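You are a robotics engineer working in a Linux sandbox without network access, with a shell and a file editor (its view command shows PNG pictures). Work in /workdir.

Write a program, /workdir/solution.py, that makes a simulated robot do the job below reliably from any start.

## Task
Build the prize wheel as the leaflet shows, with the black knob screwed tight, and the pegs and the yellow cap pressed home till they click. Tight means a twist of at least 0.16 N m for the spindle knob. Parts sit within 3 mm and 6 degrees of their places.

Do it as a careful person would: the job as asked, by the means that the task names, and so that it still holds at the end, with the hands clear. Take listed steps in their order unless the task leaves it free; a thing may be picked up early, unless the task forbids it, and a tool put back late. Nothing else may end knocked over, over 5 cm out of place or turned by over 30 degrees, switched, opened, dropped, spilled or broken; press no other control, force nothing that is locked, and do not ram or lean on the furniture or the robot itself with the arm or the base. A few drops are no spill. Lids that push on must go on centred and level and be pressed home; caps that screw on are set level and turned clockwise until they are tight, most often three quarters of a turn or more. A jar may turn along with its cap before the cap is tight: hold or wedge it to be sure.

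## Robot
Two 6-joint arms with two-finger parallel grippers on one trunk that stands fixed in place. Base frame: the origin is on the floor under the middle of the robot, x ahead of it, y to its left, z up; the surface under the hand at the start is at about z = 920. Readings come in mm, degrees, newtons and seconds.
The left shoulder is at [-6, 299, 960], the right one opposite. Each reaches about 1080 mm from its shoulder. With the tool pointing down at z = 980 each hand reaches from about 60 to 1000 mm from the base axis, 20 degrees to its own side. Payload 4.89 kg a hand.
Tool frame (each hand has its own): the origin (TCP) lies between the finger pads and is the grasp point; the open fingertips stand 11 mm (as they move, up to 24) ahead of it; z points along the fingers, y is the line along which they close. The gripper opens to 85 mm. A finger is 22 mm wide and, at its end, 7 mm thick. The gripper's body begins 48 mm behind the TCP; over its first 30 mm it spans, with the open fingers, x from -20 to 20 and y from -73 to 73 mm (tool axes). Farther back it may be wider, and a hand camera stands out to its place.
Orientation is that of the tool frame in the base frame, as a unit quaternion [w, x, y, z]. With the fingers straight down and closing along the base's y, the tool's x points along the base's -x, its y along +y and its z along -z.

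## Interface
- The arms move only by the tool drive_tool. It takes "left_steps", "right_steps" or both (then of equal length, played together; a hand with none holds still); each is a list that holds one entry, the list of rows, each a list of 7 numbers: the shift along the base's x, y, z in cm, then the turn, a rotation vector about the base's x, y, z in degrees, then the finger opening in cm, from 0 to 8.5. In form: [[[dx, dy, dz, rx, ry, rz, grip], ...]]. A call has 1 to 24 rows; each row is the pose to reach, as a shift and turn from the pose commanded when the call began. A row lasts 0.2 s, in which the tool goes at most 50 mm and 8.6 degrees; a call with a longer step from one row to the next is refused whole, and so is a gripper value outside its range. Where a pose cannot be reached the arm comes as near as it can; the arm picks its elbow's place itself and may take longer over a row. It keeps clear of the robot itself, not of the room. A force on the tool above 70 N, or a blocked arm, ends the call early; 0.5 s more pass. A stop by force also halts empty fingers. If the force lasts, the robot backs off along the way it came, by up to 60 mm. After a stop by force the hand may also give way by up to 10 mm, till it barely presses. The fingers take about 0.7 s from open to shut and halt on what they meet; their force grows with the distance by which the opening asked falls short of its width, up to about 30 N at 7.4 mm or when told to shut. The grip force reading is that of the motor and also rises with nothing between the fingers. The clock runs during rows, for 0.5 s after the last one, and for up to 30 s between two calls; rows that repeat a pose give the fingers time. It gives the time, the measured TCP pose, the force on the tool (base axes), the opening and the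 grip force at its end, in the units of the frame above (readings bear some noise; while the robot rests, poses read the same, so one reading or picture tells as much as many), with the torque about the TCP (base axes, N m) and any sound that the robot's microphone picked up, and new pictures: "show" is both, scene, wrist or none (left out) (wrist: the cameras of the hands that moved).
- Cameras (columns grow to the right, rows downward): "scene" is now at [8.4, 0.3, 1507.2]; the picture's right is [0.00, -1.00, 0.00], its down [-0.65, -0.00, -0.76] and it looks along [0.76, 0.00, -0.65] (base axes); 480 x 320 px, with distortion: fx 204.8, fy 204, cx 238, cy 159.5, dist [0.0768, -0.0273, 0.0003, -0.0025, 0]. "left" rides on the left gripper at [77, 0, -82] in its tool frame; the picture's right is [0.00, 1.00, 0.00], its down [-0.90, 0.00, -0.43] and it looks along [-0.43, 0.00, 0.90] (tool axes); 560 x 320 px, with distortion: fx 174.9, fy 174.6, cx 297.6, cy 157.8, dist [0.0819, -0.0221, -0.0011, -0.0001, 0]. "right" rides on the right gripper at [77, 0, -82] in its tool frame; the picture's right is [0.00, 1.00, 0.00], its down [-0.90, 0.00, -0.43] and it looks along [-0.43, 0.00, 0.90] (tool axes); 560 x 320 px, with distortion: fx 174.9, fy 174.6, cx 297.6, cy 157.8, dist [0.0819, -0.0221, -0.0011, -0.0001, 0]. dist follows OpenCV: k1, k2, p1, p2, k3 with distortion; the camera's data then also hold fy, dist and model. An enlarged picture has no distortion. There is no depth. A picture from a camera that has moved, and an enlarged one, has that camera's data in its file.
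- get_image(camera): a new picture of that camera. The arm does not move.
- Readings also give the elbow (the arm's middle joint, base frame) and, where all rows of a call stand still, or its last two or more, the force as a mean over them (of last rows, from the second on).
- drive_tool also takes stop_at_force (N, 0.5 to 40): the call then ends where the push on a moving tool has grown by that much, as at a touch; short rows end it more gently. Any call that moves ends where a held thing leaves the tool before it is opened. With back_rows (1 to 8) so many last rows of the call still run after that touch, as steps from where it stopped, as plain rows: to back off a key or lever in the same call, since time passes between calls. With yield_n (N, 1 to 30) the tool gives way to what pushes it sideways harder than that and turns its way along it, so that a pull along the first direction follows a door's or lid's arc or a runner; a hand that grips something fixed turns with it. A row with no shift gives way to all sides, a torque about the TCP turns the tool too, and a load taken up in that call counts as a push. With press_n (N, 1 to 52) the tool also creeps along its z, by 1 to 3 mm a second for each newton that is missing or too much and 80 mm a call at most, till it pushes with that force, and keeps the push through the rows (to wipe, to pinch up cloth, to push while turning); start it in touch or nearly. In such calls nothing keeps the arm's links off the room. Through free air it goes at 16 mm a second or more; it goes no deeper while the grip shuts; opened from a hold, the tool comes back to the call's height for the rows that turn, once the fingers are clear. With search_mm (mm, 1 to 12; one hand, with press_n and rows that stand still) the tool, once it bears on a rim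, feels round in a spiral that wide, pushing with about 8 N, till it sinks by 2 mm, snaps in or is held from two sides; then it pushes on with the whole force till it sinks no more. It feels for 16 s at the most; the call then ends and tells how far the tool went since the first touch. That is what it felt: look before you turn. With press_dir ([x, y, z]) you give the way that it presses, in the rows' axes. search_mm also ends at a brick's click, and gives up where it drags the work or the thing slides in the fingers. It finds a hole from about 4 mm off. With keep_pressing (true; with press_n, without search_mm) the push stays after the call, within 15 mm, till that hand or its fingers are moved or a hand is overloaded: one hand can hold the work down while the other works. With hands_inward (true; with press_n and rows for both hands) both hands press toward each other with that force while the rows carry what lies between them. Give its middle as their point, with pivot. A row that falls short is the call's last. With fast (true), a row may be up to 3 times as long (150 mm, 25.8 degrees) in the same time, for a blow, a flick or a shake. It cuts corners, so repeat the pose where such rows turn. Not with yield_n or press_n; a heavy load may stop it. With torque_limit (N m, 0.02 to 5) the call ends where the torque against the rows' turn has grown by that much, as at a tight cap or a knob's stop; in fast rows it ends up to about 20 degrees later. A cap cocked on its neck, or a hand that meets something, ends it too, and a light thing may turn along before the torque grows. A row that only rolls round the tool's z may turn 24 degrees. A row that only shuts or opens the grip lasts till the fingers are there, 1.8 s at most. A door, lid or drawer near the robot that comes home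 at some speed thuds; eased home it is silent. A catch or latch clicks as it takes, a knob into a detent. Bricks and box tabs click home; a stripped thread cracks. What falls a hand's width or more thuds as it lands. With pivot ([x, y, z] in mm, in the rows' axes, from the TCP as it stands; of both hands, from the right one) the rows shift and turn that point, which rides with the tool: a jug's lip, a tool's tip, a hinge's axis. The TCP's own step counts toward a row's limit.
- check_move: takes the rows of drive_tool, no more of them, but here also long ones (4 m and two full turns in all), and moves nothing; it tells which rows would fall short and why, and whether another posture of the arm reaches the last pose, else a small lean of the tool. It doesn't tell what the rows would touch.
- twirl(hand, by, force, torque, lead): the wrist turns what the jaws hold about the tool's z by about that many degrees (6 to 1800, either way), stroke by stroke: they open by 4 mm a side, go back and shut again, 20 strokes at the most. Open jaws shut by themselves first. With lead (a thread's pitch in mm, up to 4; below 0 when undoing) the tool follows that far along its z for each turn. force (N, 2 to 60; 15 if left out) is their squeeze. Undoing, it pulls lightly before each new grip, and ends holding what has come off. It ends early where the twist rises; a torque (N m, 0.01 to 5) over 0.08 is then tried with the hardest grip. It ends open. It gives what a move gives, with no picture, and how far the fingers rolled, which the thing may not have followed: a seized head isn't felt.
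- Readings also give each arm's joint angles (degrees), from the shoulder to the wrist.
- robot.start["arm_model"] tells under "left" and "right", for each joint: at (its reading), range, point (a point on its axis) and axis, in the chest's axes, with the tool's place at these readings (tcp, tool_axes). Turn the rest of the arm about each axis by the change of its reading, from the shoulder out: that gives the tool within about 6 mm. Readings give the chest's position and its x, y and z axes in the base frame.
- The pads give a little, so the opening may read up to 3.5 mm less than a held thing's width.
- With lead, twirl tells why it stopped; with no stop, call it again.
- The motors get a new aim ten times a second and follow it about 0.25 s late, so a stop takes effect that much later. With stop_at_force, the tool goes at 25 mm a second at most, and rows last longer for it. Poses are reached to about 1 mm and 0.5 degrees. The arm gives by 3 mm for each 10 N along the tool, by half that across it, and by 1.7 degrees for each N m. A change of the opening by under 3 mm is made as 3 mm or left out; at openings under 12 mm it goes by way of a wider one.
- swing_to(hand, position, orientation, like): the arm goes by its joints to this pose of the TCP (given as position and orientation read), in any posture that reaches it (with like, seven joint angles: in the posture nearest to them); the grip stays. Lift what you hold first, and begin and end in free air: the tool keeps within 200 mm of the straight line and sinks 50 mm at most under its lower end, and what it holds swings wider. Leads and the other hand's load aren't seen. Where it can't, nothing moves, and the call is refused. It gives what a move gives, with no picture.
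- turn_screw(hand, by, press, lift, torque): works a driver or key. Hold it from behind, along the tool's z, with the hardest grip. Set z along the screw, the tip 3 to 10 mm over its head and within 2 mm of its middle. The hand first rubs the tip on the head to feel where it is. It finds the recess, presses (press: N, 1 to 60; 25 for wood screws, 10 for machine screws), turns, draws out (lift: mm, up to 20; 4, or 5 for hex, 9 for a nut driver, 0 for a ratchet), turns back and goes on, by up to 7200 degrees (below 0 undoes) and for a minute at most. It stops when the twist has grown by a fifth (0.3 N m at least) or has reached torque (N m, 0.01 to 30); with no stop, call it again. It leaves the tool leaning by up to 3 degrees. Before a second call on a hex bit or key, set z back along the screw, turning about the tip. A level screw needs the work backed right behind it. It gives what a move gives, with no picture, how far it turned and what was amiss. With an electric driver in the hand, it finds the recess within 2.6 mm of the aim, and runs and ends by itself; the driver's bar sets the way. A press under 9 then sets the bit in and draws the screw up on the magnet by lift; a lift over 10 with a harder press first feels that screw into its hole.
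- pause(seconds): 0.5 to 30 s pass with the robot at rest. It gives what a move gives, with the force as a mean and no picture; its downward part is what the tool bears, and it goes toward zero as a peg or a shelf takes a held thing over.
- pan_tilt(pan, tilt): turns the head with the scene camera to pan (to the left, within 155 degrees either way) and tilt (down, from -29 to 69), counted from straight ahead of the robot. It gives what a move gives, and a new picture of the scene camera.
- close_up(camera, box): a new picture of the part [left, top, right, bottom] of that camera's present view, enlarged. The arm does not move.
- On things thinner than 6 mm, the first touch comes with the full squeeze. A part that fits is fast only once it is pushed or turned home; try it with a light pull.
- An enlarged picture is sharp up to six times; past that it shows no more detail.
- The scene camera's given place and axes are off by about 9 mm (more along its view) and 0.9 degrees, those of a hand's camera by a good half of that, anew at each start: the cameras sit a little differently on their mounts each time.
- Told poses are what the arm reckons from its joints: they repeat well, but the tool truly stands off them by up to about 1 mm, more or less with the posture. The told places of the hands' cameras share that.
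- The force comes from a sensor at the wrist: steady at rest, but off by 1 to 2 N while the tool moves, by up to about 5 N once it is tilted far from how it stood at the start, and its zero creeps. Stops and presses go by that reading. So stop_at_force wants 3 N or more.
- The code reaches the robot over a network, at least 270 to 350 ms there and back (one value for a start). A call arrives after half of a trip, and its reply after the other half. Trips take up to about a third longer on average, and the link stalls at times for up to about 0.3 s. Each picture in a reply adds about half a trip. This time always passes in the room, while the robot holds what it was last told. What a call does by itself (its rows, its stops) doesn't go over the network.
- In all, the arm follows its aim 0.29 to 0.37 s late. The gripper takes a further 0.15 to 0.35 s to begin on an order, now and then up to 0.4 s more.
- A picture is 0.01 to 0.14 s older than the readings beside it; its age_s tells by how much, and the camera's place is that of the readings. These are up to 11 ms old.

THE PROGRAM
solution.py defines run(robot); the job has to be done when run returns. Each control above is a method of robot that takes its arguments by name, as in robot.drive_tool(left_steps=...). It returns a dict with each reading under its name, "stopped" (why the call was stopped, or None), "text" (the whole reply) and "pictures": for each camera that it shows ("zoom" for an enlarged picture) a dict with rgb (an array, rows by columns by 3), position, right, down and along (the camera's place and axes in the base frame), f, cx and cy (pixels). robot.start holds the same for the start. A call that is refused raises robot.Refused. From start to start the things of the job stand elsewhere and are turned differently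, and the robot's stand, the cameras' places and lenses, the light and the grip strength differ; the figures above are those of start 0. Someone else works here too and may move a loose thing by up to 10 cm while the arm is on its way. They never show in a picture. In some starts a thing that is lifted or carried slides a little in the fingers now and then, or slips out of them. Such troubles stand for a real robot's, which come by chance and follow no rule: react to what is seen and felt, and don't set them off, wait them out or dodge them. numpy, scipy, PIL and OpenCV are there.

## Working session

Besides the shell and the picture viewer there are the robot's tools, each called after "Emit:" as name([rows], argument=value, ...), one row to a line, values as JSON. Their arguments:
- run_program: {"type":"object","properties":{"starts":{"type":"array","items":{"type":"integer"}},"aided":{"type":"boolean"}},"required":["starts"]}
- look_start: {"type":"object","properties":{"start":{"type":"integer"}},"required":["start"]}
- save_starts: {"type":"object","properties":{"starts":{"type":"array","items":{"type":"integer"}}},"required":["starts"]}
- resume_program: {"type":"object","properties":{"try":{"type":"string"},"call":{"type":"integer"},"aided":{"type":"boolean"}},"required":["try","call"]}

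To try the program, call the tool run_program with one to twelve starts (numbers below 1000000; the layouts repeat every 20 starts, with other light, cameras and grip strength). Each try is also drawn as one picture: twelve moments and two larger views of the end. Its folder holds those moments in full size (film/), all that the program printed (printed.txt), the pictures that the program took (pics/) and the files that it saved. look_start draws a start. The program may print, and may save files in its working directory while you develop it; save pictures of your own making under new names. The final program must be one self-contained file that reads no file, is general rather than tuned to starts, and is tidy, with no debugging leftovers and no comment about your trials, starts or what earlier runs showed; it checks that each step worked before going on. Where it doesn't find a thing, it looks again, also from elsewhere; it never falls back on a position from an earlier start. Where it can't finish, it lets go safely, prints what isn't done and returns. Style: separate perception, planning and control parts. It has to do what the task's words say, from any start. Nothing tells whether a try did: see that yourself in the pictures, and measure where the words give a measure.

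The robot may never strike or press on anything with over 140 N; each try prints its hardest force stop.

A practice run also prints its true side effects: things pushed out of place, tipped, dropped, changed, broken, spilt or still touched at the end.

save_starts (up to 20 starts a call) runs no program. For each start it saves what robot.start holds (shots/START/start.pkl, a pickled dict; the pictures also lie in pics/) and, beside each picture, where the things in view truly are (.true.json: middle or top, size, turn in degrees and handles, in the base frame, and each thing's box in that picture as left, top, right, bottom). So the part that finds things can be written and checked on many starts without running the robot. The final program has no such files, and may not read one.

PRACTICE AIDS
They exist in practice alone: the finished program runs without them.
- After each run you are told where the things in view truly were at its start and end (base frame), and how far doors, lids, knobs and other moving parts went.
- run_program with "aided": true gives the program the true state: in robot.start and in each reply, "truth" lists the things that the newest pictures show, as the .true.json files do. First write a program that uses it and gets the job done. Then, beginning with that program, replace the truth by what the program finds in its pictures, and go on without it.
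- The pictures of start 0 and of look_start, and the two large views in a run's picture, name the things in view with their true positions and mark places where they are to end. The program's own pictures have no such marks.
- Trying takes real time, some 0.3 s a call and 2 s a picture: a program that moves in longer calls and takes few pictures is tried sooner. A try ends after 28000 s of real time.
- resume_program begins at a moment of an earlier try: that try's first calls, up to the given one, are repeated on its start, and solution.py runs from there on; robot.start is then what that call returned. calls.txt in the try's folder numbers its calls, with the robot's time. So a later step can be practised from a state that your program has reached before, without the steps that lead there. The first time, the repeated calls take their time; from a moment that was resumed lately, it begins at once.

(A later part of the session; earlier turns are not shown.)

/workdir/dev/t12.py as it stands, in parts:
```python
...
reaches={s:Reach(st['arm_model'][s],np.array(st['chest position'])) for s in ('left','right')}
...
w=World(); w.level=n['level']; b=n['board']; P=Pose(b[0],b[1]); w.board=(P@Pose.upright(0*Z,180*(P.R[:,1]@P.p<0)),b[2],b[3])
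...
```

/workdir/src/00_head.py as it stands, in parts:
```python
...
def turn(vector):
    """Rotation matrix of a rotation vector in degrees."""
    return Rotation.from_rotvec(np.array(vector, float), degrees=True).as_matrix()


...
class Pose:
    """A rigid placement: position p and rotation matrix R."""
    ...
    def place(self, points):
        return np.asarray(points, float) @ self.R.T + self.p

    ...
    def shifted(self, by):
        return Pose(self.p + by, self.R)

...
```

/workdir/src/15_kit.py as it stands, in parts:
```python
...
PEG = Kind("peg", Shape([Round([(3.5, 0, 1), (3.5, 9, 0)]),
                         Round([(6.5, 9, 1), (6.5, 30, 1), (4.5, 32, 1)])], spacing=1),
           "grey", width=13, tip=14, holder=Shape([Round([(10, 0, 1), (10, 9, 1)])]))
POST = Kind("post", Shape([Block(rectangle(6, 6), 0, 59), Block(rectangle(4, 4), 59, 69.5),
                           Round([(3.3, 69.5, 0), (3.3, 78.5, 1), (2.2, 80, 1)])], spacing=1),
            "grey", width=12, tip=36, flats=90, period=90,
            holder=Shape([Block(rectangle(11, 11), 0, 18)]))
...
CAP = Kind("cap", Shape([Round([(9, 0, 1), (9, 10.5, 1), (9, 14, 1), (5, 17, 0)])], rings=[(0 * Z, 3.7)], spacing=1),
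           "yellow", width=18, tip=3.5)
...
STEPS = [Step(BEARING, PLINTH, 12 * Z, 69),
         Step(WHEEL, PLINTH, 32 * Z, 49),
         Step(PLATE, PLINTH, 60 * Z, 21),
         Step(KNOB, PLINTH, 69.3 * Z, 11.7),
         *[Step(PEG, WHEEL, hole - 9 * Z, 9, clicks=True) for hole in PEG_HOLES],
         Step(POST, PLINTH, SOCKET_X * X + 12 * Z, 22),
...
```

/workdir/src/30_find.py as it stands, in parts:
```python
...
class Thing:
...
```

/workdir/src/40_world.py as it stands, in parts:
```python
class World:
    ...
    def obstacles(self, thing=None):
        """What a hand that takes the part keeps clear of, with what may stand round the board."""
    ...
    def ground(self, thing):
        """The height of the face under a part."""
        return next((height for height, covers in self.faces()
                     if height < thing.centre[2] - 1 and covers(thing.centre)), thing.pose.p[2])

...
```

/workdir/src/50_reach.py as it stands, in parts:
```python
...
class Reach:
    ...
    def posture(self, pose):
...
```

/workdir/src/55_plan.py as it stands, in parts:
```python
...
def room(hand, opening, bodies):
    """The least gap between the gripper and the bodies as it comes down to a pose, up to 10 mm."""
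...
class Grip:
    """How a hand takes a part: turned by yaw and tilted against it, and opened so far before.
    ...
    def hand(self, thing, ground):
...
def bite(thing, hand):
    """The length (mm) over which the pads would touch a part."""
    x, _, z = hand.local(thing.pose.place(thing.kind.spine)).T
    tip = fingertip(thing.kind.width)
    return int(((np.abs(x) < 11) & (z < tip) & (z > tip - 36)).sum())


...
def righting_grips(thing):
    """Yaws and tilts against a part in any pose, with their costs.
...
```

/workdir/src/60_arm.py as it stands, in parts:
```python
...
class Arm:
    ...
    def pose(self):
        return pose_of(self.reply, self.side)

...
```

```bash
cd /workdir; cat src/20_fit.py src/30_find.py
```

```text
# ======================================================================================
# Perception
# ======================================================================================

BENCH_LEVEL = 920.0
BOARD_THICKNESS = 20.0


class View:
    """An enlarged (so undistorted) picture with its camera, corrected for the camera's mount."""

    def __init__(self, picture, mount=None, hand=None):
        axes = np.array([picture["right"], picture["down"], picture["along"]], float).T
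        self.told = Pose(picture["position"], Rotation.from_matrix(axes).as_matrix())
        self.camera = self.told if mount is None else self.told @ mount
        self.focal = float(picture["f"])
        self.centre = np.array([picture["cx"], picture["cy"]], float)
        self.rgb = np.asarray(picture["rgb"])
        self.lab = cv2.cvtColor(self.rgb.astype(np.float32) / 255, cv2.COLOR_RGB2LAB)
        self.size = np.array(self.rgb.shape[1::-1])
        self.hand = [] if hand is None else [hand]

    @cached_property
    def colours(self):
        """A mask for each colour, over the part of the picture that shows the bench in reach."""
        spots = self.on_level(np.indices(self.size).T, BENCH_LEVEL)
        near = (np.hypot(spots[..., 0], spots[..., 1]) < 1200) & (np.abs(spots[..., 1]) < 700)
        return colour_masks(self.rgb, near & (spots[..., 0] > 350))

    @cached_property
    def slope(self):
        """How sharply the picture changes at each pixel."""
        smooth = cv2.GaussianBlur(self.lab, (0, 0), 1.0)
        return np.linalg.norm(np.dstack(np.gradient(smooth, axis=(0, 1))), axis=-1)

    def project(self, points, camera=None):
        seen = (camera or self.camera).local(points)
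        return self.centre + self.focal * seen[..., :2] / np.maximum(seen[..., 2:], 1.0)

    def on_level(self, pixels, height):
        """Where the pixels' rays meet a level plane."""
        flat = (np.asarray(pixels, float) - self.centre) / self.focal
        rays = np.concatenate([flat, np.ones_like(flat[..., :1])], -1) @ self.camera.R.T
        return self.camera.p + rays * (height - self.camera.p[2]) / np.minimum(rays[..., 2:], -1e-3)

    def scale(self, point):
        """Pixels per mm at a point."""
        return self.focal / max(self.camera.local(point)[2], 1.0)

    def contains(self, pixels, margin=3):
        return ((pixels > margin) & (pixels < self.size - 1 - margin)).all(-1)


def sample(image, pixels):
    pixels = pixels.astype(np.float32)
    return cv2.remap(image, pixels[..., 0], pixels[..., 1], cv2.INTER_LINEAR,
                     borderMode=cv2.BORDER_REPLICATE)


def unhidden(view, points, bodies):
    """Which points the camera sees past the bodies, given as (shape, pose)."""
    steps = np.r_[0.4, 0.8, 1.5, 2.5, 4, 6, np.arange(9, 240, 5.0)]
    rays = points[:, None] + steps[:, None] * unit(view.camera.p - points)[:, None]
    clear = view.contains(view.project(points))
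    for shape, pose in bodies:
        local = pose.local(rays)
        near = ((local >= shape.hull.min(0)) & (local <= shape.hull.max(0))).all(-1) & clear[:, None]
        clear[np.nonzero(near)[0][shape.distance(local[near]) < -0.08]] = False
    return clear


def outline(view, shape, pose, blockers=()):
    """The visible edge points of a shape (in its own frame), their pixels and image normals."""
    points, tangents = shape.edges(pose.local(view.camera.p))
    keep = unhidden(view, pose.place(points), [(shape, pose), *blockers, *view.hand])
    points, tangents = points[keep], tangents[keep]
    pixels = view.project(pose.place(points))
    along = view.project(pose.place(points + 0.1 * tangents)) - pixels + 1e-9
    return points, pixels, unit(along) @ np.array([[0, 1], [-1, 0]])


def sweep(view, shape, pose, shifts, step, blockers=()):
    """How well the outline lies on the picture's edges, for each shift of the pose."""
    points, _, normals = outline(view, shape, pose, blockers)
    if len(points) < 12:
        return np.zeros(len(shifts))
    thin = slice(None, None, 1 + len(points) // 150)
    points, normals = pose.place(points[thin]), normals[thin].astype(np.float32)
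    blur = max(0.7, 0.5 * step * view.scale(pose.p))
    smooth = cv2.GaussianBlur(view.lab, (0, 0), blur)
    pixels = view.project(points + shifts[:, None])
    slope = (sample(smooth, pixels + blur * normals) - sample(smooth, pixels - blur * normals))
    along = normals[:, ::-1] * np.float32([1, -1])
    twist = (sample(smooth, pixels + blur * along) - sample(smooth, pixels - blur * along))
    strength = np.maximum(np.linalg.norm(slope, axis=-1) - np.linalg.norm(twist, axis=-1), 0)
    return (view.contains(pixels) * strength / (strength + 4)).mean(1)


def grid(reach, step, a=X, b=Y):
    """Shifts in the plane of a and b, out to a reach."""
    ticks = np.arange(-np.floor(reach / step), np.floor(reach / step) + 1) * step
    u, v = (axis.ravel() for axis in np.meshgrid(ticks, ticks))
    inside = np.hypot(u, v) <= reach + 1e-6
    return u[inside, None] * a + v[inside, None] * b


def best_start(view, shape, poses, shifts, step, blockers=()):
    """Of all poses under all shifts, the one whose outline fits best, with its score."""
    best = (-1.0, poses[0])
    for pose in poses:
        scores = sweep(view, shape, pose, shifts, step, blockers)
        if scores.max() > best[0]:
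            best = (scores.max(), pose.shifted(shifts[scores.argmax()]))
    return best[1], best[0]


def nearest_edges(view, pixels, normals, reach):
    """Offset along each normal to the likeliest edge within reach (px), and its contrast."""
    ticks = np.arange(-np.ceil(reach) - 2, np.ceil(reach) + 2.1, 0.5)
    smooth = cv2.GaussianBlur(view.lab, (0, 0), 1.0)
    profiles = sample(smooth, pixels[:, None] + ticks[:, None] * normals[:, None])
    slope = np.linalg.norm(profiles[:, 4:] - profiles[:, :-4], axis=-1)
    before, middle, after = slope[:, :-2], slope[:, 1:-1], slope[:, 2:]
    offsets = ticks[3:-3] + 0.25 * (after - before) / np.maximum(2 * middle - before - after, 1e-6)
    peak = (middle >= before) & (middle > after) & (middle > 1.2)
    merit = peak * middle / (middle + 8) * np.exp(-(ticks[3:-3] / reach) ** 2)
    rows, best = np.arange(len(pixels)), merit.argmax(1)
    found = merit[rows, best] > 0
    return np.where(found, offsets[rows, best], reach), found * middle[rows, best]


@dataclass
class Match:
    """A fitted pose; support is the share of the outline that lies on edges of the picture."""
    pose: Pose
    support: float = 0.0
    points: np.ndarray = None
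    targets: np.ndarray = None
    normals: np.ndarray = None
    weights: np.ndarray = None

    def misfit(self, view, pose, camera=None):
        pixels = view.project(pose.place(self.points), camera)
        return ((pixels - self.targets) * self.normals).sum(1) * self.weights


ON_LEVEL = (9, 9, 0, 0, 0, 0)
TURNING = (9, 9, 0, 0, 0, 9)
FREE = (9, 9, 9, 5, 5, 9)


def refine(view, shape, start, freedom, blockers=(), frame=None, reach=1.6):
    """Pulls a pose onto the picture's edges.

    freedom: how far it may shift along and turn about each axis of the frame (0: not at all).
    """
    frame = frame or Pose(start.p)
    freedom = np.array(freedom, float)
    loose = freedom > 0

    def moved(values):
        change = np.zeros(6)
        change[loose] = values * freedom[loose]
        return start.turned(frame.R @ change[3:], frame.p).shifted(frame.R @ change[:3])

    values, scale = np.zeros(loose.sum()), view.scale(start.p)
    fine = max(0.25, 0.8 / scale)
    for width in (reach, reach * 0.6, 2.4 * fine, 2 * fine, 2 * fine):
        points, pixels, normals = outline(view, shape, moved(values), blockers)
        if len(points) < 12:
            return Match(start)
        offsets, contrast = nearest_edges(view, pixels, normals, max(width * scale, 1.5))
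        weights = np.sqrt(contrast / (contrast + 6)) / (0.5 * width * scale)
        match = Match(start, 0.0, points, pixels + offsets[:, None] * normals, normals, weights)
        values = least_squares(lambda v: np.r_[match.misfit(view, moved(v)), v], values,
                               loss="cauchy", max_nfev=8, diff_step=1e-3).x
    match.pose = moved(values)
    close = np.abs(match.misfit(view, match.pose)) < 1.6 * fine * scale * match.weights
    match.support = float((close * np.minimum(contrast / 3, 1)).mean())
    return match


def calibrate(views, matches, guess):
    """The camera's true place on its mount, and the pose of the level thing that all views show.

    Returns also the largest disagreement (mm) left between the views.
    """
    def unpack(values):
        mount = Pose(values[:3], turn(values[3:6]))
        return mount, guess.turned(values[9:12], guess.p).shifted(values[6:9])

    marks = 60 * np.array([X, Y, -X, -Y])
    seen = [view.camera.inverse() @ match.pose for view, match in zip(views, matches)]

    def disagreement(values):
        mount, pose = unpack(values)
        return np.array([(view.told @ mount @ local).place(marks) - pose.place(marks)
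                         for view, local in zip(views, seen)])

    def misfit(values):
        priors = np.r_[values[:3] / 5, values[3:6] / 0.6, unpack(values)[1].R[:2, 2] / 0.004]
        return np.r_[disagreement(values).ravel() / 0.5, priors]

    values = least_squares(misfit, np.zeros(12)).x
    return *unpack(values), float(np.linalg.norm(disagreement(values).mean(1), axis=1).max())


# Colours as ranges of log(R/G), log(B/G) and log(G), counted from those of the wooden board.
COLOURS = {"red": ((0.42, -0.05, -9), (9, 0.8, 9)),
           "green": ((-9, -0.7, -9), (-0.45, 0.3, 9)),
           "blue": ((-9, 0.58, -9), (-0.36, 9, 9)),
           "yellow": ((-0.3, -9, -9), (0.5, -0.33, 9)),
           "black": ((-0.36, 0.16, -9), (-0.06, 0.58, -0.35)),
           "grey": ((-0.36, 0.14, -0.5), (-0.06, 0.58, 9)),
           "wood": ((-0.13, -0.25, -0.7), (0.2, 0.16, 9))}
SECTORS = ("yellow", "red", "blue") * 2
SECTOR_FACES = [Block([(0, 0)] + [(turn((60 * k + by) * Z) @ (76 * X))[:2] for by in range(-30, 31, 10)],
                      9, 10) for k in range(6)]


def colour_masks(rgb, region):
    logs = np.log(cv2.GaussianBlur(rgb.astype(np.float32), (0, 0), 0.8) + 6)
    tones = np.stack([logs[..., 0] - logs[..., 1], logs[..., 2] - logs[..., 1], logs[..., 1]], -1)
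    woody = region & (cv2.inRange(tones, (0.08, -0.6, 4.2), (0.42, -0.2, 9.0)) > 0)
    tones -= np.median(tones[woody], 0) if woody.mean() > 0.015 else np.float32([0.22, -0.35, 4.9])
    return {name: cv2.inRange(tones, np.float32(low), np.float32(high)) & region
            for name, (low, high) in COLOURS.items()}


def silhouette(view, bodies):
    mask = np.zeros(view.rgb.shape[:2], np.uint8)
    for shape, pose in bodies:
        for solid in shape.solids:
            points = pose.place(solid.hull)
            pixels = view.project(points[view.camera.local(points)[:, 2] > 5])
            if len(pixels) > 2:
                cv2.fillConvexPoly(mask, cv2.convexHull(np.int32(pixels * 4)), 1, shift=2)
    return mask


def blobs(mask, least):
    """The pixels of each patch of a mask, with its holes filled."""
    mask = cv2.morphologyEx(mask, cv2.MORPH_OPEN, np.ones((3, 3), np.uint8))
    for contour in cv2.findContours(mask, cv2.RETR_EXTERNAL, cv2.CHAIN_APPROX_SIMPLE)[0]:
        if cv2.contourArea(contour) >= least:
            yield cv2.findNonZero(cv2.fillPoly(np.zeros_like(mask), [contour], 1))[:, 0]


def colour_share(view, colour, shape, pose, blockers=()):
    """How much of what can be seen of a shape has that colour."""
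    seen = silhouette(view, [(shape, pose)]) > silhouette(view, [*blockers, *view.hand])
    return float(view.colours[colour][seen].mean()) if seen.sum() > 20 else 0.0


def level_rectangle(view, pixels, height):
    """The smallest rectangle round pixels of a level face: pose (x along it), length and width."""
    centre, size, angle = cv2.minAreaRect(np.float32(view.on_level(pixels, height)[:, :2]))
    return Pose.upright([*centre, height], angle + 90 * (size[1] > size[0])), max(size), min(size)


def sector_share(view, pose):
    """How much of the wheel's colour pattern shows at that pose."""
    angles, radii = np.meshgrid(np.radians(np.arange(2.5, 360, 5)), (30, 38, 62, 72))
    points = np.stack([radii * np.cos(angles), radii * np.sin(angles), 10 + 0 * radii], -1)
    pixels = view.project(pose.place(points))
    sectors = np.round(np.degrees(angles) / 60).astype(int) % 6
    return sum(sample(view.colours[colour], pixels)[(sectors == k) & view.contains(pixels)].sum()
               for k, colour in enumerate(SECTORS)) / angles.size


def spot_wheel(view, level):
    """The wheel's rough pose, from its colours; good to a half turn. None if it doesn't show."""
    poses = []
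    for pixels in blobs(view.colours["blue"], 12):
        sector = view.on_level(pixels, level + 10).mean(0) - 10 * Z
        poses += [Pose.upright(sector - turn((yaw + 120) * Z) @ (52 * X), yaw)
                  for yaw in range(0, 360, 10)]
    shares = [sector_share(view, pose) for pose in poses]
    return poses[int(np.argmax(shares))] if poses and max(shares) > 0.4 else None


def spot_leaning_wheel(view, level):
    """Rough poses of the wheel that put the rim of its painted face where the picture has it."""
    painted = np.max([view.colours[colour] for colour in SECTORS], 0)
    painted = cv2.morphologyEx(painted, cv2.MORPH_CLOSE, np.ones((9, 9), np.uint8))
    pixels = max(blobs(painted, 2000), key=len, default=None)
    if pixels is None:
        return []
    rim = cv2.convexHull(pixels)[:, 0]
    rays = view.on_level(rim, level) - view.camera.p

    def misfit(values):
        centre, axis = values[:3] - view.camera.p, unit(np.r_[values[3:], 1])
        spots = rays * (centre @ axis / (rays @ axis))[:, None]
        return np.linalg.norm(spots - centre, axis=1) - 76.8

    poses = []
    for slope in 0.6 * np.array([X, Y, -X, -Y]):
        start = np.r_[view.on_level(pixels.mean(0), level + 40), slope[:2]]
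        values = least_squares(misfit, start, loss="cauchy", max_nfev=60).x
        face = Pose(values[:3], tipping(np.r_[values[3:], 1]))
        turned = [face @ Pose.upright(-10 * Z, yaw) for yaw in range(0, 180, 6)]
        pose = max(turned, key=lambda pose: sector_share(view, pose))
        if sector_share(view, pose) > 0.4 and pose.p[2] > level - 30:
            poses.append(pose)
    return poses


def follow_sectors(view, pose):
    """The wheel's pose, turned until its colours lie as in the picture."""
    turns = np.arange(-60, 60.1, 1.0)
    shares = np.array([sector_share(view, pose @ Pose.upright(0 * Z, by)) for by in turns])
    return pose @ Pose.upright(0 * Z, turns[shares >= 0.97 * shares.max()].mean())


def fit_wheel(view, rough, riders=(), heights=(0,)):
    """The wheel's pose in all six freedoms, from a rough one; riders are the bodies on it."""
    def carried(pose):
        return [(shape, pose @ rough.inverse() @ place) for shape, place in riders]

    matches = []
    for height in heights:
        pose = rough.shifted(unit(view.camera.p - rough.p) * height)
        pose = follow_sectors(view, best_start(view, WHEEL.shape, [pose], grid(16, 2), 2)[0])
        pose = refine(view, WHEEL.shape, pose, (9, 9, 9, 0, 0, 9), carried(pose), reach=3).pose
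        matches.append(refine(view, WHEEL.shape, pose, FREE, carried(pose)))
    return max(matches, key=lambda match: match.support)


def spot_plinth(view, level):
    """The rough pose of the plinth's base plate (middle, x along it), or None."""
    found = []
    for pixels in blobs(view.colours["black"], 60):
        pose, length, width = level_rectangle(view, pixels, level + 12)
        found.append((abs(length - 190) / 190 + abs(width - 120) / 120, pose.shifted(-12 * Z)))
    miss, pose = min(found, key=lambda entry: entry[0], default=(9, None))
    return pose if miss < 0.45 else None


def fit_plinth(view, plate):
    """The plinth's pose, from the rough one of its base plate."""
    matches = []
    for way in (0, 180):
        poses = [plate @ Pose.upright([0, 0, 0], way + by) @ Pose(-29 * X) for by in (-3, 0, 3)]
        pose, _ = best_start(view, PLINTH.shape, poses, grid(15, 1.5), 1.5)
        pose = refine(view, PLINTH.shape, pose, TURNING, reach=3).pose
        matches.append(refine(view, PLINTH.shape, pose, TURNING))
    return max(matches, key=lambda match: match.support)


def spot_board(view, level, inside):
    """The board that bears a point: its pose (x along it, y away from the robot) and its size."""
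    wood = cv2.morphologyEx(view.colours["wood"], cv2.MORPH_CLOSE, np.ones((3, 3), np.uint8))
    target = view.project(inside)
    nearest = min(blobs(wood, 60), key=lambda p: np.linalg.norm(p - target, axis=1).min())
    pose, length, width = level_rectangle(view, nearest, level)
    return pose @ Pose.upright(0 * Z, 180 * (pose.R[:, 1] @ pose.p < 0)), length, width


@dataclass(eq=False)
class Thing:
    kind: Kind
    pose: Pose
    score: float = 1.0
    carrier: "Thing" = None     # what it is built on
    set_down: bool = False      # whether it stands where a hand has put it

    @property
    def body(self):
        return self.kind.shape, self.pose

    @property
    def centre(self):
        return self.pose.place(self.kind.middle)

    @property
    def points(self):
        return self.pose.place(self.kind.shape.hull)


def overlap(view, pixels, shape, pose):
    """Intersection over union of a patch and a shape's silhouette."""
    mask = silhouette(view, [(shape, pose)])
    common = int(mask[pixels[:, 1], pixels[:, 0]].sum())
    return common / (int(mask.sum()) + len(pixels) - common)


def likeliest(view, pixels, shape, poses, count):
    """The poses in which a shape covers a patch best."""
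    overlaps = [overlap(view, pixels, shape, pose) for pose in poses]
    return [poses[k] for k in np.argsort(overlaps)[-count:] if overlaps[k] > 0.4]


def explain_laid_out(view, pixels, kind, level, blockers):
    """The part of that kind, standing as it is laid out, which best explains a patch, or None."""
    middle = kind.middle + kind.height * (0.35 if kind is POST else 0.05) * Z
    centre = view.on_level(pixels.mean(0), level + kind.raised + middle[2])
    poses = [Pose.upright(centre, yaw) @ Pose(-middle)
             for yaw in np.arange(0, kind.period or 1, 10)]
    if kind is POST:    # its sides mirror the board, so that only its top shows as a patch
        if not 15 < len(pixels) / view.scale(poses[0].p) ** 2 < 600:
            return None
        shape, reach = kind.shape + kind.holder, 9
    else:
        poses, shape, reach = likeliest(view, pixels, kind.shape, poses, 4), kind.shape, 3
    if not poses:
        return None
    pose, _ = best_start(view, shape, poses, grid(reach, 1), 1, blockers)
    match = refine(view, shape, pose, TURNING if kind.period else ON_LEVEL, blockers)
    likeness = 0.75 if kind is POST else overlap(view, pixels, kind.shape, match.pose)
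    return Thing(kind, match.pose, match.support * likeness)


@lru_cache(maxsize=None)
def attitudes(kind):
    """Rotations in which a fallen part may come to rest, in groups of those that lean alike."""
    leans = {ARROW: (0, 20, 40), PLATE: (0, 20, 45), BEARING: (0, 25, 90), PEG: (0, 60, 90, 112),
             POST: (0, 75, 90)}.get(kind, (0, 25, 90, 180))
    return [[turn(yaw * Z) @ turn(lean * Y) @ turn(spin * Z)
             for yaw in (range(0, 360, 10) if lean % 180 or kind.period else [0])
             for spin in (range(0, 360, 90) if lean and kind is ARROW else [0])] for lean in leans]


def onto_ground(view, kind, pose, ground):
    """A pose, slid along the camera's ray until the part's lowest point is at a height."""
    middle, lowest = pose.place(kind.middle), pose.place(kind.shape.hull)[:, 2].min()
    return pose.shifted(view.on_level(view.project(middle), ground + middle[2] - lowest) - middle)


def fit_fallen(view, kind, rough, ground, blockers):
    """A fit in all six freedoms, squared with the ground where the part lies nearly flat on it."""
    pose, _ = best_start(view, kind.shape, [rough], grid(4, 0.8), 0.8, blockers)
    for reach in (2.5, 1.6):
        free = refine(view, kind.shape, pose, (9, 9, 5, 12, 12, 12), blockers,
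                      Pose(pose.place(kind.middle)), reach)
        pose = free.pose
    axis, middle = pose.R[:, 2], pose.place(kind.middle)
    excess = wrap(pose.lean, 90)
    free.support -= 0.12    # a part seldom comes to rest aslant
    if abs(excess) > 22:
        return free
    pose = pose.turned(excess * unit(np.cross(axis, Z) + 1e-9), middle)
    pose = onto_ground(view, kind, pose, ground)
    flat = refine(view, kind.shape, pose, TURNING, blockers, Pose(pose.place(kind.middle)))
    return max(flat, free, key=lambda match: match.support)


def onto_patch(view, pixels, kind, R, ground):
    """The pose with that rotation in which a part on the ground is centred on a patch."""
    centre = view.on_level(pixels.mean(0), ground)
    pose = onto_ground(view, kind, Pose(centre - R @ kind.middle, R), ground)
    area = cv2.moments(silhouette(view, [(kind.shape, pose)]))
    seen = np.array([area["m10"], area["m01"]]) / max(area["m00"], 1)
    height = pose.place(kind.middle)[2]
    return pose.shifted(view.on_level(pixels.mean(0), height) - view.on_level(seen, height))


def edges_explained(view, pixels, shape, pose):
    """The share of the edges within a patch that lie on a shape's outline."""
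    marks = np.ones(view.rgb.shape[:2], np.uint8)
    spots = np.int32(outline(view, shape, pose)[1].round())
    marks[spots[:, 1], spots[:, 0]] = 0
    near = cv2.distanceTransform(marks, cv2.DIST_L2, 3) < 1 + view.scale(pose.p)
    weights = np.clip(view.slope[pixels[:, 1], pixels[:, 0]] - 1.0, 0, 3)
    return float(weights @ near[pixels[:, 1], pixels[:, 0]] / (weights.sum() + 1))


def explain_fallen(view, pixels, kind, ground, blockers):
    """The part of that kind, lying anyhow on the ground, which best explains a patch, or None."""
    area = len(pixels) / view.scale(view.on_level(pixels.mean(0), ground)) ** 2
    if not 0.25 < area / (kind.width * max(kind.height, kind.width)) < 4:
        return None
    things = []
    for group in attitudes(kind):
        poses = [onto_patch(view, pixels, kind, R, ground) for R in group]
        for pose in likeliest(view, pixels, kind.shape, poses, 3):
            match = fit_fallen(view, kind, pose, ground, blockers)
            if kind.two_sided and match.pose.lean > 90:
                match.pose = match.pose @ Pose(kind.height * Z, turn(180 * X))
            likeness = (overlap(view, pixels, kind.shape, match.pose)
                        + edges_explained(view, pixels, kind.shape, match.pose)) / 2
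            odds = 0.8 if kind is KNOB and match.pose.lean > 135 else 1.0
            things.append(Thing(kind, match.pose, match.support * likeness * odds))
    return max(things, key=lambda thing: thing.score, default=None)


def backdrop(view, things, colour):
    """Where the things may show a colour; a part that lies on their flat faces stands out."""
    mask, rest = np.zeros(view.rgb.shape[:2], np.uint8), []
    for thing in things:
        solids, faces = thing.kind.shape.solids, []
        if thing.kind is PLINTH:
            faces = [(solids[0], "black")]
        elif thing.kind is WHEEL:
            faces = [(solids[0], colour), *zip(SECTOR_FACES, SECTORS)]
        for solid, paint in faces:
            mask[silhouette(view, [(Shape([solid]), thing.pose)]) > 0] = paint == colour
        rest.append((Shape(solids[bool(faces):]), thing.pose))
    return mask | silhouette(view, [*rest, *view.hand])


def disc(radius):
    return cv2.getStructuringElement(cv2.MORPH_ELLIPSE, (int(np.ceil(radius)) * 2 + 1,) * 2)


def patches(view, level, things, colour, fallen):
    """The patches of a colour that the known things do not account for."""
    scale = view.focal / (view.camera.p[2] - level)
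    if not fallen:
        known = silhouette(view, [thing.body for thing in things] + view.hand)
        return list(blobs(view.colours[colour] & ~cv2.dilate(known, disc(2 * scale)), 12))
    mask = view.colours[colour] & ~cv2.dilate(backdrop(view, things, colour), disc(1.5 * scale))
    mask = cv2.morphologyEx(mask, cv2.MORPH_OPEN, disc(1.5 * scale))
    found = list(blobs(mask, 12))
    if colour == "grey":    # on a grey ground a grey part shows by its outline alone
        edges = np.uint8(view.slope > 1.0) & cv2.erode(mask, disc(4 * scale))
        found += blobs(cv2.morphologyEx(edges, cv2.MORPH_CLOSE, disc(7 * scale)), 12)
    return found


def fit_resting(view, thing, levels, blockers, reach=4):
    """A close fit of a part that stands on one of the levels."""
    kind, matches = thing.kind, []
    lean = 2 * (kind in (PEG, POST))
    for level in levels:
        pose = onto_ground(view, kind, thing.pose, level)
        pose, _ = best_start(view, kind.shape, [pose], grid(reach, 0.6), 0.6, blockers)
        freedom = (9, 9, 0, lean, lean, 9 * bool(kind.period))
        matches.append(refine(view, kind.shape, pose, freedom, blockers))
    return max(matches, key=lambda match: match.support)


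def fit_on_seat(view, step, seat, blockers):
    """The pose of a part that rests on its seat or on the way down to it, or None."""
    kind = step.kind
    turns = range(0, 360, 10) if kind in (ARROW, WHEEL) else [0]
    shifts = np.arange(0, step.depth + 1, 0.7)[:, None] * Z
    pose, _ = best_start(view, kind.shape, [seat.turned(by * Z, seat.p) for by in turns],
                         shifts, 0.7, blockers)
    match = refine(view, kind.shape, pose, (1, 1, 4, 3, 3, 9 * bool(kind.period)), blockers)
    shown = colour_share(view, kind.colour, kind.shape, match.pose) > 0.15
    there = level_distance(match.pose.p, seat.p) < 3 and match.support > 0.5
    return match.pose if shown and there else None


def fit_held(view, kind, hand, held):
    """The pose of the part in the fingers, which may have let it slide or swivel between them."""
    pose, across = hand @ held, hand.R[:, 1]
    ahead = unit(np.cross(across, pose.R[:, 2]))
    pads = Pose(hand.place(pad_middle(kind.width)), np.stack([ahead, across, np.cross(ahead, across)], 1))
    poses = [pose.turned(by * across, pads.p) for by in (0, -4, 4, -8, 8)]
    shifts = np.arange(-9, 9.1, 0.5)[:, None] * ahead
    start, _ = best_start(view, kind.shape, poses, shifts, 0.6)
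    matches = [refine(view, kind.shape, first, (4, 1, 0, 0, 3, 0), frame=pads) for first in (pose, start)]
    return matches[int(matches[1].support > matches[0].support + 0.12)]


def fit_entry(view, carrier, step, blockers):
    """The carrier's pose, from a close view of the place where the step's part meets it."""
    shape, pose = carrier.body
    frame = Pose(pose.place(step.seat + step.depth * Z))
    if carrier.kind is WHEEL:
        poses = [pose.turned(by * Z, pose.p) for by in np.arange(-7, 7.1, 0.7)]
        pose, _ = best_start(view, shape, poses, grid(1, 0.5), 0.5, blockers)
        return refine(view, shape, pose, (1, 1, 0, 0, 0, 2), blockers, reach=1.0)
    pose, _ = best_start(view, shape, [pose], grid(2.5, 0.4), 0.4, blockers)
    freedom = (2, 2, 0, 1, 1, 2) if carrier.kind is POST else (2, 2, 0, 0, 0, 0)
    return refine(view, shape, pose, freedom, blockers, frame, 1.0)
```

```bash
cd /workdir; cat dev/t12.py; cat dev/logger.py; cat mk.sh; ls dev; ls; ls tries 2>/dev/null | tail -20
```

```text
import glob,pickle,time
exec(''.join(open(f).read() for f in sorted(glob.glob('/workdir/src/*.py'))))
np.set_printoptions(suppress=True,legacy='1.25')
st,log,notes=pickle.load(open('/workdir/runs/021_start0/log2.pkl','rb'))
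reaches={s:Reach(st['arm_model'][s],np.array(st['chest position'])) for s in ('left','right')}
K={k.name:k for k in (PLINTH,WHEEL)+SMALL_PARTS}
print({k.name:len(k.spine) for k in K.values()})
n=[n for n in notes if n['by']=='dropped'][4]
w=World(); w.level=n['level']; b=n['board']; P=Pose(b[0],b[1]); w.board=(P@Pose.upright(0*Z,180*(P.R[:,1]@P.p<0)),b[2],b[3])
w.built=[Thing(K[a],Pose(p,R)) for a,p,R in n['built']]; w.holders=[Thing(K[a],Pose(p,R)) for a,p,R in n['holders']]
S=w.built[0].pose.p
for kind,at,lean,hd,g in [(PEG,(40,-100),90,0,0),(PEG,(40,-100),90,90,0),(PEG,(40,-100),90,180,0),(PEG,(30,-40),90,30,42),(PEG,(-200,40),90,30,-20),(POST,(160,-60),90,10,0),(POST,(160,-60),90,170,0),(CAP,(100,-110),90,40,0),(CAP,(100,-110),180,0,0),(KNOB,(100,-110),180,0,0),(KNOB,(20,-45),0,0,42),(PLATE,(20,45),0,0,42),(PLATE,(100,145),15,50,0),(BEARING,(100,145),90,50,0),(ARROW,(130,-120),37,50,0),(ARROW,(130,-120),0,50,0)]:
    R=turn(hd*Z)@turn(lean*Y); pose=Pose(S+[*at,0]-R@kind.middle,R); pose=pose.shifted((w.level+g-pose.place(kind.shape.hull)[:,2].min())*Z)
    th=Thing(kind,pose); w.loose=[th]; step=next(s for s in STEPS if s.kind is kind)
    if step.carrier is POST and not w.part(POST): w.built.append(Thing(POST,w.built[0].pose@Pose(SOCKET_X*X+12*Z)))
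    t0=time.time(); c,grip=plan_grip(w,step,th,reaches,lambda g:0); t1=time.time()
    out=[kind.name,at,lean,hd,'g',round(w.ground(th)-w.level),round(c,1),grip and (grip.side[0],grip.yaw,grip.tilt,grip.opening,grip.direct),'%.1fs'%(t1-t0)]
    if grip:
        hand=grip.hand(th,w.ground(th)); held=Thing(kind,between_pads(kind,hand.inverse()@pose)); w.loose=[]
        c,r=plan_rest(w,reaches[grip.side],held,hand.p)
        out+=['bite',bite(th,hand),'f',hand.R[:,2].round(2),'rest',round(c,1),r and ((r@held.pose).p-S).round(),r and round((r@held.pose).lean),r and round(r.place(gripper_points(round(kind.width)))[:,2].min()-w.level,1),'%.1fs'%(time.time()-t1)]
    print(*out)


# ---- development logger (not part of the final program)
import pickle as _pickle, traceback as _tb, sys as _sys
class _Logged:
    def __init__(s,robot):
        s._r=robot; s.start=robot.start; s.Refused=robot.Refused; s.log=[]; s.last=robot.start; s.notes=[]; s.pics=0; s.trace=open('trace.txt','w')
    def __getattr__(s,name):
        def call(**k):
            r=getattr(s._r,name)(**k)
            if 'left_position' in r: s.last=r
            s.log.append((name,k,{a:b for a,b in r.items()},{a:b for a,b in s.last.items() if a not in('pictures','text','truth')}))
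            who=[f.name for f in _tb.extract_stack()[:-1] if f.name not in('<module>','_run_code','_run_module_as_main','run','<lambda>','persist','build','drive','move','mount','enlarge','look','w')][-3:]
            if name=='close_up': s.pics+=1; s.say('pic',s.pics-1,k['camera'],'/'.join(who))
            elif name=='drive_tool':
                h='left' if 'left_steps' in k else 'right'
                s.say('/'.join(who),h[0],'t',r['t'],'p',r[h+'_position'],'F',r[h+'_contact_force'],'Mz',r[h+'_moment'][2],'w',r[h+'_grip_width'],{a:b for a,b in k.items() if 'steps' not in a and a!='press_dir'} or '',(r['stopped'] or '').split('): ')[-1].replace('the force on the tool changed by as much as was asked','TOUCH').replace('the commanded pose is now the measured pose','')[:90],r.get('heard',''))
            return r
        return call
    def say(s,*a): print(len(s.log),*a,file=s.trace,flush=True)
    def save(s):
        out=[]
        for n,k,r,last in s.log:
            r=dict(r)
            r['pictures']={c:{a:b for a,b in p.items() if a!='rgb'} for c,p in r.get('pictures',{}).items()}
            out.append((n,k,r,last))
        _pickle.dump((s.start,out,s.notes),open('log2.pkl','wb'))
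np.set_printoptions(suppress=True,legacy='1.25')
_KINDS=(PLINTH,WHEEL)+SMALL_PARTS
_refine=refine
def refine(view,shape,start,freedom,blockers=(),frame=None,reach=1.6):
    m=_refine(view,shape,start,freedom,blockers,frame,reach)
    name=next((k.name for k in _KINDS if k.shape is shape),None); by=_sys._getframe(1).f_code.co_name
    if by=='<listcomp>': by=_sys._getframe(2).f_code.co_name
    if name and by not in('explain_laid_out','fit_fallen','see_parts'):
        bl=[(next((k.name for k in _KINDS if k.shape is s),None) or next(('holder '+k.name for k in _KINDS if k.holder is s),None),p.p,p.R) for s,p in blockers]
        LOG.notes.append(dict(pic=view.index,by=by,name=name,start=(start.p,start.R),pose=(m.pose.p,m.pose.R),support=m.support,camera=(view.camera.p,view.camera.R),blockers=bl))
        if by not in('fit_wheel','fit_plinth'): LOG.say('   fit',by,name,'pic',view.index,m.pose.p.round(2),turn_vector(m.pose.R).round(1),'d',(m.pose.p-start.p).round(2),round(m.support,2))
    return m
_vinit=View.__init__
def _vi(self,*a,**k):
    _vinit(self,*a,**k); self.index=LOG.pics-1
View.__init__=_vi
def _traced(owner,name,show):
    f=getattr(owner,name) if owner else globals()[name]
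    def w(*a,**k):
        r=f(*a,**k); LOG.say('  >',name,show(a,r)); return r
    setattr(owner,name,w) if owner else globals().__setitem__(name,w)
_traced(Builder,'gap',lambda a,r:round(r,2))
_traced(Builder,'aim',lambda a,r:(r.p.round(2),round(r.yaw,1),'held',a[0].holding.pose.p.round(2)))
_traced(None,'fit_wheel',lambda a,r:(r.pose.p.round(2),round(r.pose.yaw,1),round(r.support,2)))
_traced(None,'plan_grip',lambda a,r:(a[2].kind.name,round(r[0],1),r[1]))
_traced(None,'calibrate',lambda a,r:(r[0].p.round(2),turn_vector(r[0].R).round(2),r[1].p.round(2),round(r[2],2)))
_traced(World,'notice',lambda a,r:' '.join('%s(%d,%d,%d)l%d/%.2f'%(t.kind.name[:5],*t.centre,t.pose.lean,t.score) for t in a[0].loose))
_traced(Finder,'measure',lambda a,r:(a[1].kind.name,a[1].centre.round(1),'lean',round(a[1].pose.lean),round(heading(a[1].pose.R[:,2]))))
_traced(Fetcher,'measure_held',lambda a,r:r)
_traced(None,'plan_rest',lambda a,r:(round(r[0],1),r[1] and r[1].p.round(),r[1] and r[1].R[:,2].round(2)))
_traced(None,'fit_on_seat',lambda a,r:r and (r.p-a[2].p).round(1))
_build=Builder.build
def _b(self):
    global BUILDER
    BUILDER=self
    try: _build(self)
    except Setback: raise
    except Exception: print(_tb.format_exc()); raise
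Builder.build=_b
_sinit=Setback.__init__
def _si(self,*a): _sinit(self,*a); LOG.say('!!! SETBACK',*a)
Setback.__init__=_si
_run=run
def run(robot):
    global LOG
    LOG=_Logged(robot)
    try: _run(LOG)
    except Exception: print(_tb.format_exc())
    finally: LOG.save(); print('t',LOG.last['t'])
#!/bin/bash
cd /workdir; if [ "$1" = final ]; then cat src/*.py > solution.py; else cat src/*.py dev/logger.py > solution.py; fi; python -m py_compile solution.py && wc -l solution.py
aid.py
arm_geo.py
around.py
base.py
e1.py
e2.py
e3.py
e4.py
e5.py
e6.py
exp_drop.py
fallen.py
gaps.py
lib.py
logger.py
m1.py
m2.py
m3.py
m4.py
show.py
src_v018
summ.py
t1.py
t10.py
t11.py
t12.py
t2.py
t3.py
t4.py
t5.py
t6.py
t7.py
t8.py
t9.py
vis0.py
__pycache__
a.png
b.png
dev
m_scene.png
mk.sh
mo.py
mont.py
pics
runs
shots
solution.py
src
start0
tab.py
```

```bash
cd /workdir; python dev/t12.py; cat dev/exp_drop.py; cat dev/summ.py
```

```text
{'plinth': 0, 'wheel': 18, 'bearing': 20, 'hub plate': 8, 'knob': 18, 'peg': 21, 'post': 59, 'arrow': 10, 'cap': 14}
peg (40, -100) 90 0 g 0 inf None 0.0s
peg (40, -100) 90 90 g 0 inf None 0.1s
peg (40, -100) 90 180 g 0 inf None 0.1s
peg (30, -40) 90 30 g 42 inf None 0.0s
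peg (-200, 40) 90 30 g -20 15.9 ('r', 0, 40, 27.0, False) 0.1s bite 10 f [-0.66 -0.38 -0.64] rest 5.6 [-49. 129.   0.] 0 2.0 2.7s
post (160, -60) 90 10 g 0 inf None 0.0s
post (160, -60) 90 170 g 0 20.7 ('r', 180, -60, 26.0, False) 0.0s bite 11 f [ 0.49 -0.09 -0.87] rest 5.1 [  71. -131.    0.] 0 25.0 1.3s
cap (100, -110) 90 40 g 0 inf None 0.0s
cap (100, -110) 180 0 g 0 13.9 ('r', 345, -150, 32.0, False) 0.3s bite 13 f [ 0.48  0.13 -0.87] rest inf None None None 0.8s
knob (100, -110) 180 0 g 0 14.1 ('r', 330, -150, 46.0, False) 0.3s bite 18 f [ 0.43  0.25 -0.87] rest inf None None None 0.6s
knob (20, -45) 0 0 g 42 5.9 ('r', 330, 0, 46.0, True) 0.3s bite 12 f [ 0.  0. -1.] rest 5.3 [  91. -151.    0.] 0 6.0 3.0s
hub plate (20, 45) 0 0 g 42 8.2 ('r', 30, 0, 58.0, True) 1.9s bite 6 f [ 0.  0. -1.] rest 5.2 [-29. 149.  -0.] 0 1.2 2.2s
hub plate (100, 145) 15 50 g 0 12.7 ('l', 0, 10, 58.0, False) 0.7s bite 8 f [-0.06 -0.07 -1.  ] rest 4.6 [ 91. 149.  -0.] 0 -4.4 2.2s
bearing (100, 145) 90 50 g 0 17.9 ('l', 180, -50, 44.0, False) 0.1s bite 17 f [-0.41 -0.49 -0.77] rest 4.9 [ 91. 149.  -0.] 0 1.6 1.4s
arrow (130, -120) 37 50 g 0 14.2 ('r', 0, 30, 38.0, False) 0.1s bite 6 f [-0.08 -0.09 -0.99] rest 5.3 [ 147. -171.    0.] 0 1.5 0.9s
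arrow (130, -120) 0 50 g 0 6.6 ('r', 0, 0, 38.0, True) 0.1s bite 8 f [ 0.  0. -1.] rest 5.3 [ 147. -171.    0.] 0 1.5 0.9s


def _exp(robot):
    rng=np.random.default_rng(int(robot.start['pictures']['scene']['rgb'].astype(np.int64).sum()))
    b=Builder(robot); w=b.world
    b.persist(b.find_kit,3)
    early=rng.random()<0.45
    for k,step in enumerate(STEPS):
        try:
            if k<2 and not early:
                b.persist(lambda: b.mount(step,[]),3); continue
            if step.kind is PEG and k%2: continue
            if step.carrier is not PLINTH and not w.part(step.carrier):
                base=w.built[0].pose@Pose(32*Z if step.carrier is WHEEL else SOCKET_X*X+12*Z)
                fake=Thing(step.carrier,base,carrier=w.built[0]); w.built.append(fake)
            else: fake=None
            if step.kind is PEG:
                w.loose=[t for t in w.loose if t.kind is not PEG or w.holder_of(t)]
            try:
                b.pick(step,[])
                arm,held=b.arm,b.holding
                seat=seat_pose(w,step,plan_spin(w,step,arm.reach,held.pose)[1] or 0)
            finally:
                if fake: w.built.remove(fake)
            goal=arm.reach.drawn_in(seat.shifted((step.depth+30)*Z)@held.pose.inverse())
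            way=route(arm.reach,arm.aim,goal,w.ceiling(),np.vstack([gripper_points(round(arm.width)),held.points]))
            poses=[]
            for a,c in zip((arm.aim,*way),way): poses+=arm.reach.between(a,c,36.)
            at=rng.integers(0,len(poses)-1); start=arm.aim.p.copy()
            arm.drive([(p,0.0 if i<at else step.kind.width+14) for i,p in enumerate(poses[:min(at+5,len(poses)-1)])]+[])
            print('drop',step.kind.name,'row',at,'of',len(poses),arm.reply.get('heard'))
            b.holding=None; b.lift_clear()
            mid=(start+arm.aim.p)/2; mid[2]=w.level
            b.look_from(mid,250,aim=(-0.3,0)); v=arm.look(around(mid,110),10)
            LOG.notes.append(dict(pic=v.index,by='dropped',name=step.kind.name,camera=(v.camera.p,v.camera.R),level=w.level,built=[(t.kind.name,t.pose.p,t.pose.R) for t in w.built],holders=[(t.kind.name,t.pose.p,t.pose.R) for t in w.holders],board=(w.board[0].p,w.board[0].R,*w.board[1:]),support=0,pose=(mid,np.eye(3)),blockers=[]))
            for t in LOG.log[-1][2].get('truth') or []:
                if step.kind.name.split()[-1] in t['name'].split()[-1] and (step.kind is not PEG or t['tilt']>2):
                    print('   ',t['name'],(np.array(t['centre'])-w.built[0].pose.p).round(),'tilt',t['tilt'])
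                    c=np.array(t['centre'],float)
                    if step.kind is not WHEEL and c[2]>900:
                        b.look_from(c,140,yaw=rng.uniform(-100,100),aim=(-0.5,0)); v=arm.look(around(c,45),10)
                        LOG.notes.append(dict(LOG.notes[-1],pic=v.index,camera=(v.camera.p,v.camera.R)))
        except Setback as e:
            print('setback',step.kind.name,e)
            if b.arm is None: b.arm=b.arms['left']
            b.holding=None; b.let_go()
_run=_exp
"""summ.py runprefix : true end poses against their places, clicks, twists, setbacks"""
import sys,glob,pickle,re,numpy as np
np.set_printoptions(suppress=True,legacy='1.25')
for d in sorted(sum((glob.glob('/workdir/runs/%s*'%a) for a in sys.argv[1:]),[])):
    try: st,log,notes=pickle.load(open(d+'/log2.pkl','rb'))
    except Exception as e: print(d,e); continue
    L=open(d+'/trace.txt').read().split('\n')
    clicks=[re.search(r"press_n': ([\d.]+)",l)[1][:-2] if 'press_n' in l else '?' for l in L if re.search(r'(snap|click)\s*$',l)]
    heard=[(i+1,r['heard']) for i,(n,k,r,last) in enumerate(log) if r.get('heard') and str(r['heard']) not in('snap',)]
    tw=[re.search(r'Mz (\S+)',l)[1] for l in L if 'tighten/' in l and 'Mz' in l]
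    aims=[]
    for l in L:
        m=re.search(r'fit fit_held (\w+)',l)
        if m: kind=m[1]
        if '> plan_grip' in l: pass
        if '> aim' in l: aims.append(kind[:2])
    print(d.split('/')[-1],'t',log[-1][3]['t'],'clicks',*clicks,'| Mz',*tw[2:],'| aims',''.join(a[0] for a in aims),'| searches',sum('search_mm' in l for l in L),'| heard',heard)
    for l in L:
        if 'SETBACK' in l: print('    ',l)
    seen={}
    for n,k,r,last in log:
        for t in r.get('truth') or []:
            if t['name'] in('pointer arrow','pointer cap','pointer post','painted wheel'): seen[t['name']]=t
    if seen: print('    ',*['%s %s tilt %s'%(n.split()[1],t['centre'],t['tilt']) for n,t in seen.items()])<string>:1315: RuntimeWarning: invalid value encountered in arcsin
```

```bash
cd /workdir; cat > dev/t13.py <<'EOF'
exec(open('/workdir/dev/t12.py').read().split('for kind,at')[0])
print(S,w.built[0].pose.yaw,[t.kind.name for t in w.built],w.board[0].p,w.board[0].yaw)
for kind,at,lean,hd,g in [(PEG,(40,-100),90,0,0),(PEG,(40,-100),90,90,0),(PEG,(40,-100),90,180,0),(PEG,(30,-40),90,30,42),(POST,(160,-60),90,10,0),(CAP,(100,-110),90,40,0)]:
    R=turn(hd*Z)@turn(lean*Y); pose=Pose(S+[*at,0]-R@kind.middle,R); pose=pose.shifted((w.level+g-pose.place(kind.shape.hull)[:,2].min())*Z)
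    th=Thing(kind,pose); w.loose=[th]; step=next(s for s in STEPS if s.kind is kind)
    print(kind.name,at,hd)
    for yaw,tilt,c in righting_grips(th):
        if yaw%180: continue
        grip=Grip('right',yaw,tilt,kind.width+7,False); hand=grip.hand(th,w.ground(th))
        p=[reaches[s].posture(hand) for s in reaches]
        print('   ',yaw,tilt,'f',hand.R[:,2].round(2),'bite',bite(th,hand),'room',round(room(hand,grip.opening,w.obstacles(th)),1),[(round(q.spare),round(q.roll),round(q.low)) for q in p])
EOF
python dev/t13.py
```

```text
{'plinth': 0, 'wheel': 18, 'bearing': 20, 'hub plate': 8, 'knob': 18, 'peg': 21, 'post': 59, 'arrow': 10, 'cap': 14}
[641.79299789 -46.08060255 940.26324648] -0.3376879505285263 ['plinth', 'bearing', 'wheel'] [708.72399902 -50.9375     938.78187522] -90.03630828857422
peg (40, -100) 0
    0 30 f [-0.87  0.   -0.5 ] bite 12 room -10.5 [(-159, 14, 1084), (-36, -5, 1084)]
    0 40 f [-0.77  0.   -0.64] bite 10 room 0.1 [(-130, 18, 1121), (-6, -6, 1121)]
    180 -60 f [-0.5  -0.   -0.87] bite 12 room -0.8 [(-64, -155, 1178), (67, 171, 1178)]
    180 -50 f [-0.64 -0.   -0.77] bite 10 room -0.7 [(-99, -158, 1153), (29, 172, 1153)]
    180 -40 f [-0.77 -0.   -0.64] bite 0 room 2.6 [(-133, -162, 1132), (-9, 174, 1132)]
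    180 -30 f [-0.87 -0.   -0.5 ] bite 0 room -10.5 [(-166, -166, 1118), (-45, 175, 1118)]
peg (40, -100) 90
    0 30 f [-0.   -0.87 -0.5 ] bite 12 room -8.5 [(202, 123, 1037), (85, 42, 1084)]
    0 40 f [-0.   -0.77 -0.64] bite 10 room -4.7 [(187, 120, 1083), (105, 51, 1121)]
    180 -60 f [-0.   -0.5  -0.87] bite 12 room -4.7 [(137, -62, 1154), (142, -116, 1178)]
    180 -50 f [-0.   -0.64 -0.77] bite 10 room -4.8 [(164, -62, 1122), (124, -121, 1153)]
    180 -40 f [-0.   -0.77 -0.64] bite 0 room -4.8 [(185, -60, 1094), (102, -129, 1132)]
    180 -30 f [-0.   -0.87 -0.5 ] bite 0 room -3.8 [(197, -57, 1071), (76, -138, 1118)]
peg (40, -100) 180
    0 30 f [ 0.87 -0.   -0.5 ] bite 12 room -4.8 [(198, -155, 1006), (401, 171, 999)]
    0 40 f [ 0.77 -0.   -0.64] bite 10 room -4.7 [(190, -150, 1055), (387, 169, 1046)]
    180 -60 f [ 0.5   0.   -0.87] bite 12 room -4.7 [(146, 35, 1137), (326, -13, 1129)]
    180 -50 f [ 0.64  0.   -0.77] bite 10 room -4.6 [(172, 33, 1099), (361, -13, 1090)]
    180 -40 f [ 0.77 -0.   -0.64] bite 0 room -4.8 [(188, 30, 1065), (385, -11, 1057)]
    180 -30 f [ 0.87 -0.   -0.5 ] bite 0 room 3.4 [(194, 25, 1040), (397, -9, 1032)]
peg (30, -40) 30
    0 30 f [-0.75 -0.43 -0.5 ] bite 12 room 1.6 [(-39, 29, 1126), (-78, 5, 1126)]
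    0 40 f [-0.66 -0.38 -0.64] bite 10 room 1.6 [(-19, 36, 1163), (-48, 6, 1163)]
    180 -60 f [-0.43 -0.25 -0.87] bite 12 room 1.7 [(19, -132, 1219), (27, -171, 1219)]
    180 -50 f [-0.56 -0.32 -0.77] bite 10 room 1.6 [(0, -137, 1194), (-13, -172, 1194)]
    180 -40 f [-0.66 -0.38 -0.64] bite 0 room 7.7 [(-23, -144, 1173), (-52, -174, 1173)]
    180 -30 f [-0.75 -0.43 -0.5 ] bite 0 room 10.0 [(-49, -151, 1160), (-88, -175, 1160)]
post (160, -60) 10
    0 30 f [-0.85 -0.15 -0.5 ] bite 11 room -132.1 [(-217, 16, 1084), (-169, -1, 1084)]
    0 40 f [-0.75 -0.13 -0.64] bite 9 room -107.9 [(-188, 21, 1121), (-137, -2, 1121)]
    180 -60 f [-0.49 -0.09 -0.87] bite 11 room -37.3 [(-124, -151, 1178), (-59, 177, 1178)]
    180 -50 f [-0.63 -0.11 -0.77] bite 9 room -76.0 [(-157, -155, 1153), (-100, 178, 1153)]
    180 -40 f [-0.75 -0.13 -0.64] bite 0 room -107.9 [(-190, -159, 1132), (-139, 178, 1132)]
    180 -30 f [-0.85 -0.15 -0.5 ] bite 0 room -132.1 [(-224, -164, 1118), (-177, 179, 1118)]
cap (100, -110) 40
    0 30 f [-0.66 -0.56 -0.5 ] bite 5 room -35.5 [(-79, 39, 1084), (-96, 12, 1084)]
    0 40 f [-0.59 -0.49 -0.64] bite 4 room -17.0 [(-63, 48, 1121), (-65, 15, 1121)]
    180 -60 f [-0.38 -0.32 -0.87] bite 6 room 9.2 [(-37, -120, 1178), (11, -158, 1178)]
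    180 -50 f [-0.49 -0.41 -0.77] bite 4 room 7.8 [(-49, -125, 1153), (-29, -161, 1153)]
    180 -40 f [-0.59 -0.49 -0.64] bite 0 room -17.0 [(-65, -132, 1132), (-67, -165, 1132)]
    180 -30 f [-0.66 -0.56 -0.5 ] bite 0 room -35.5 [(-87, -141, 1118), (-104, -168, 1118)]
```

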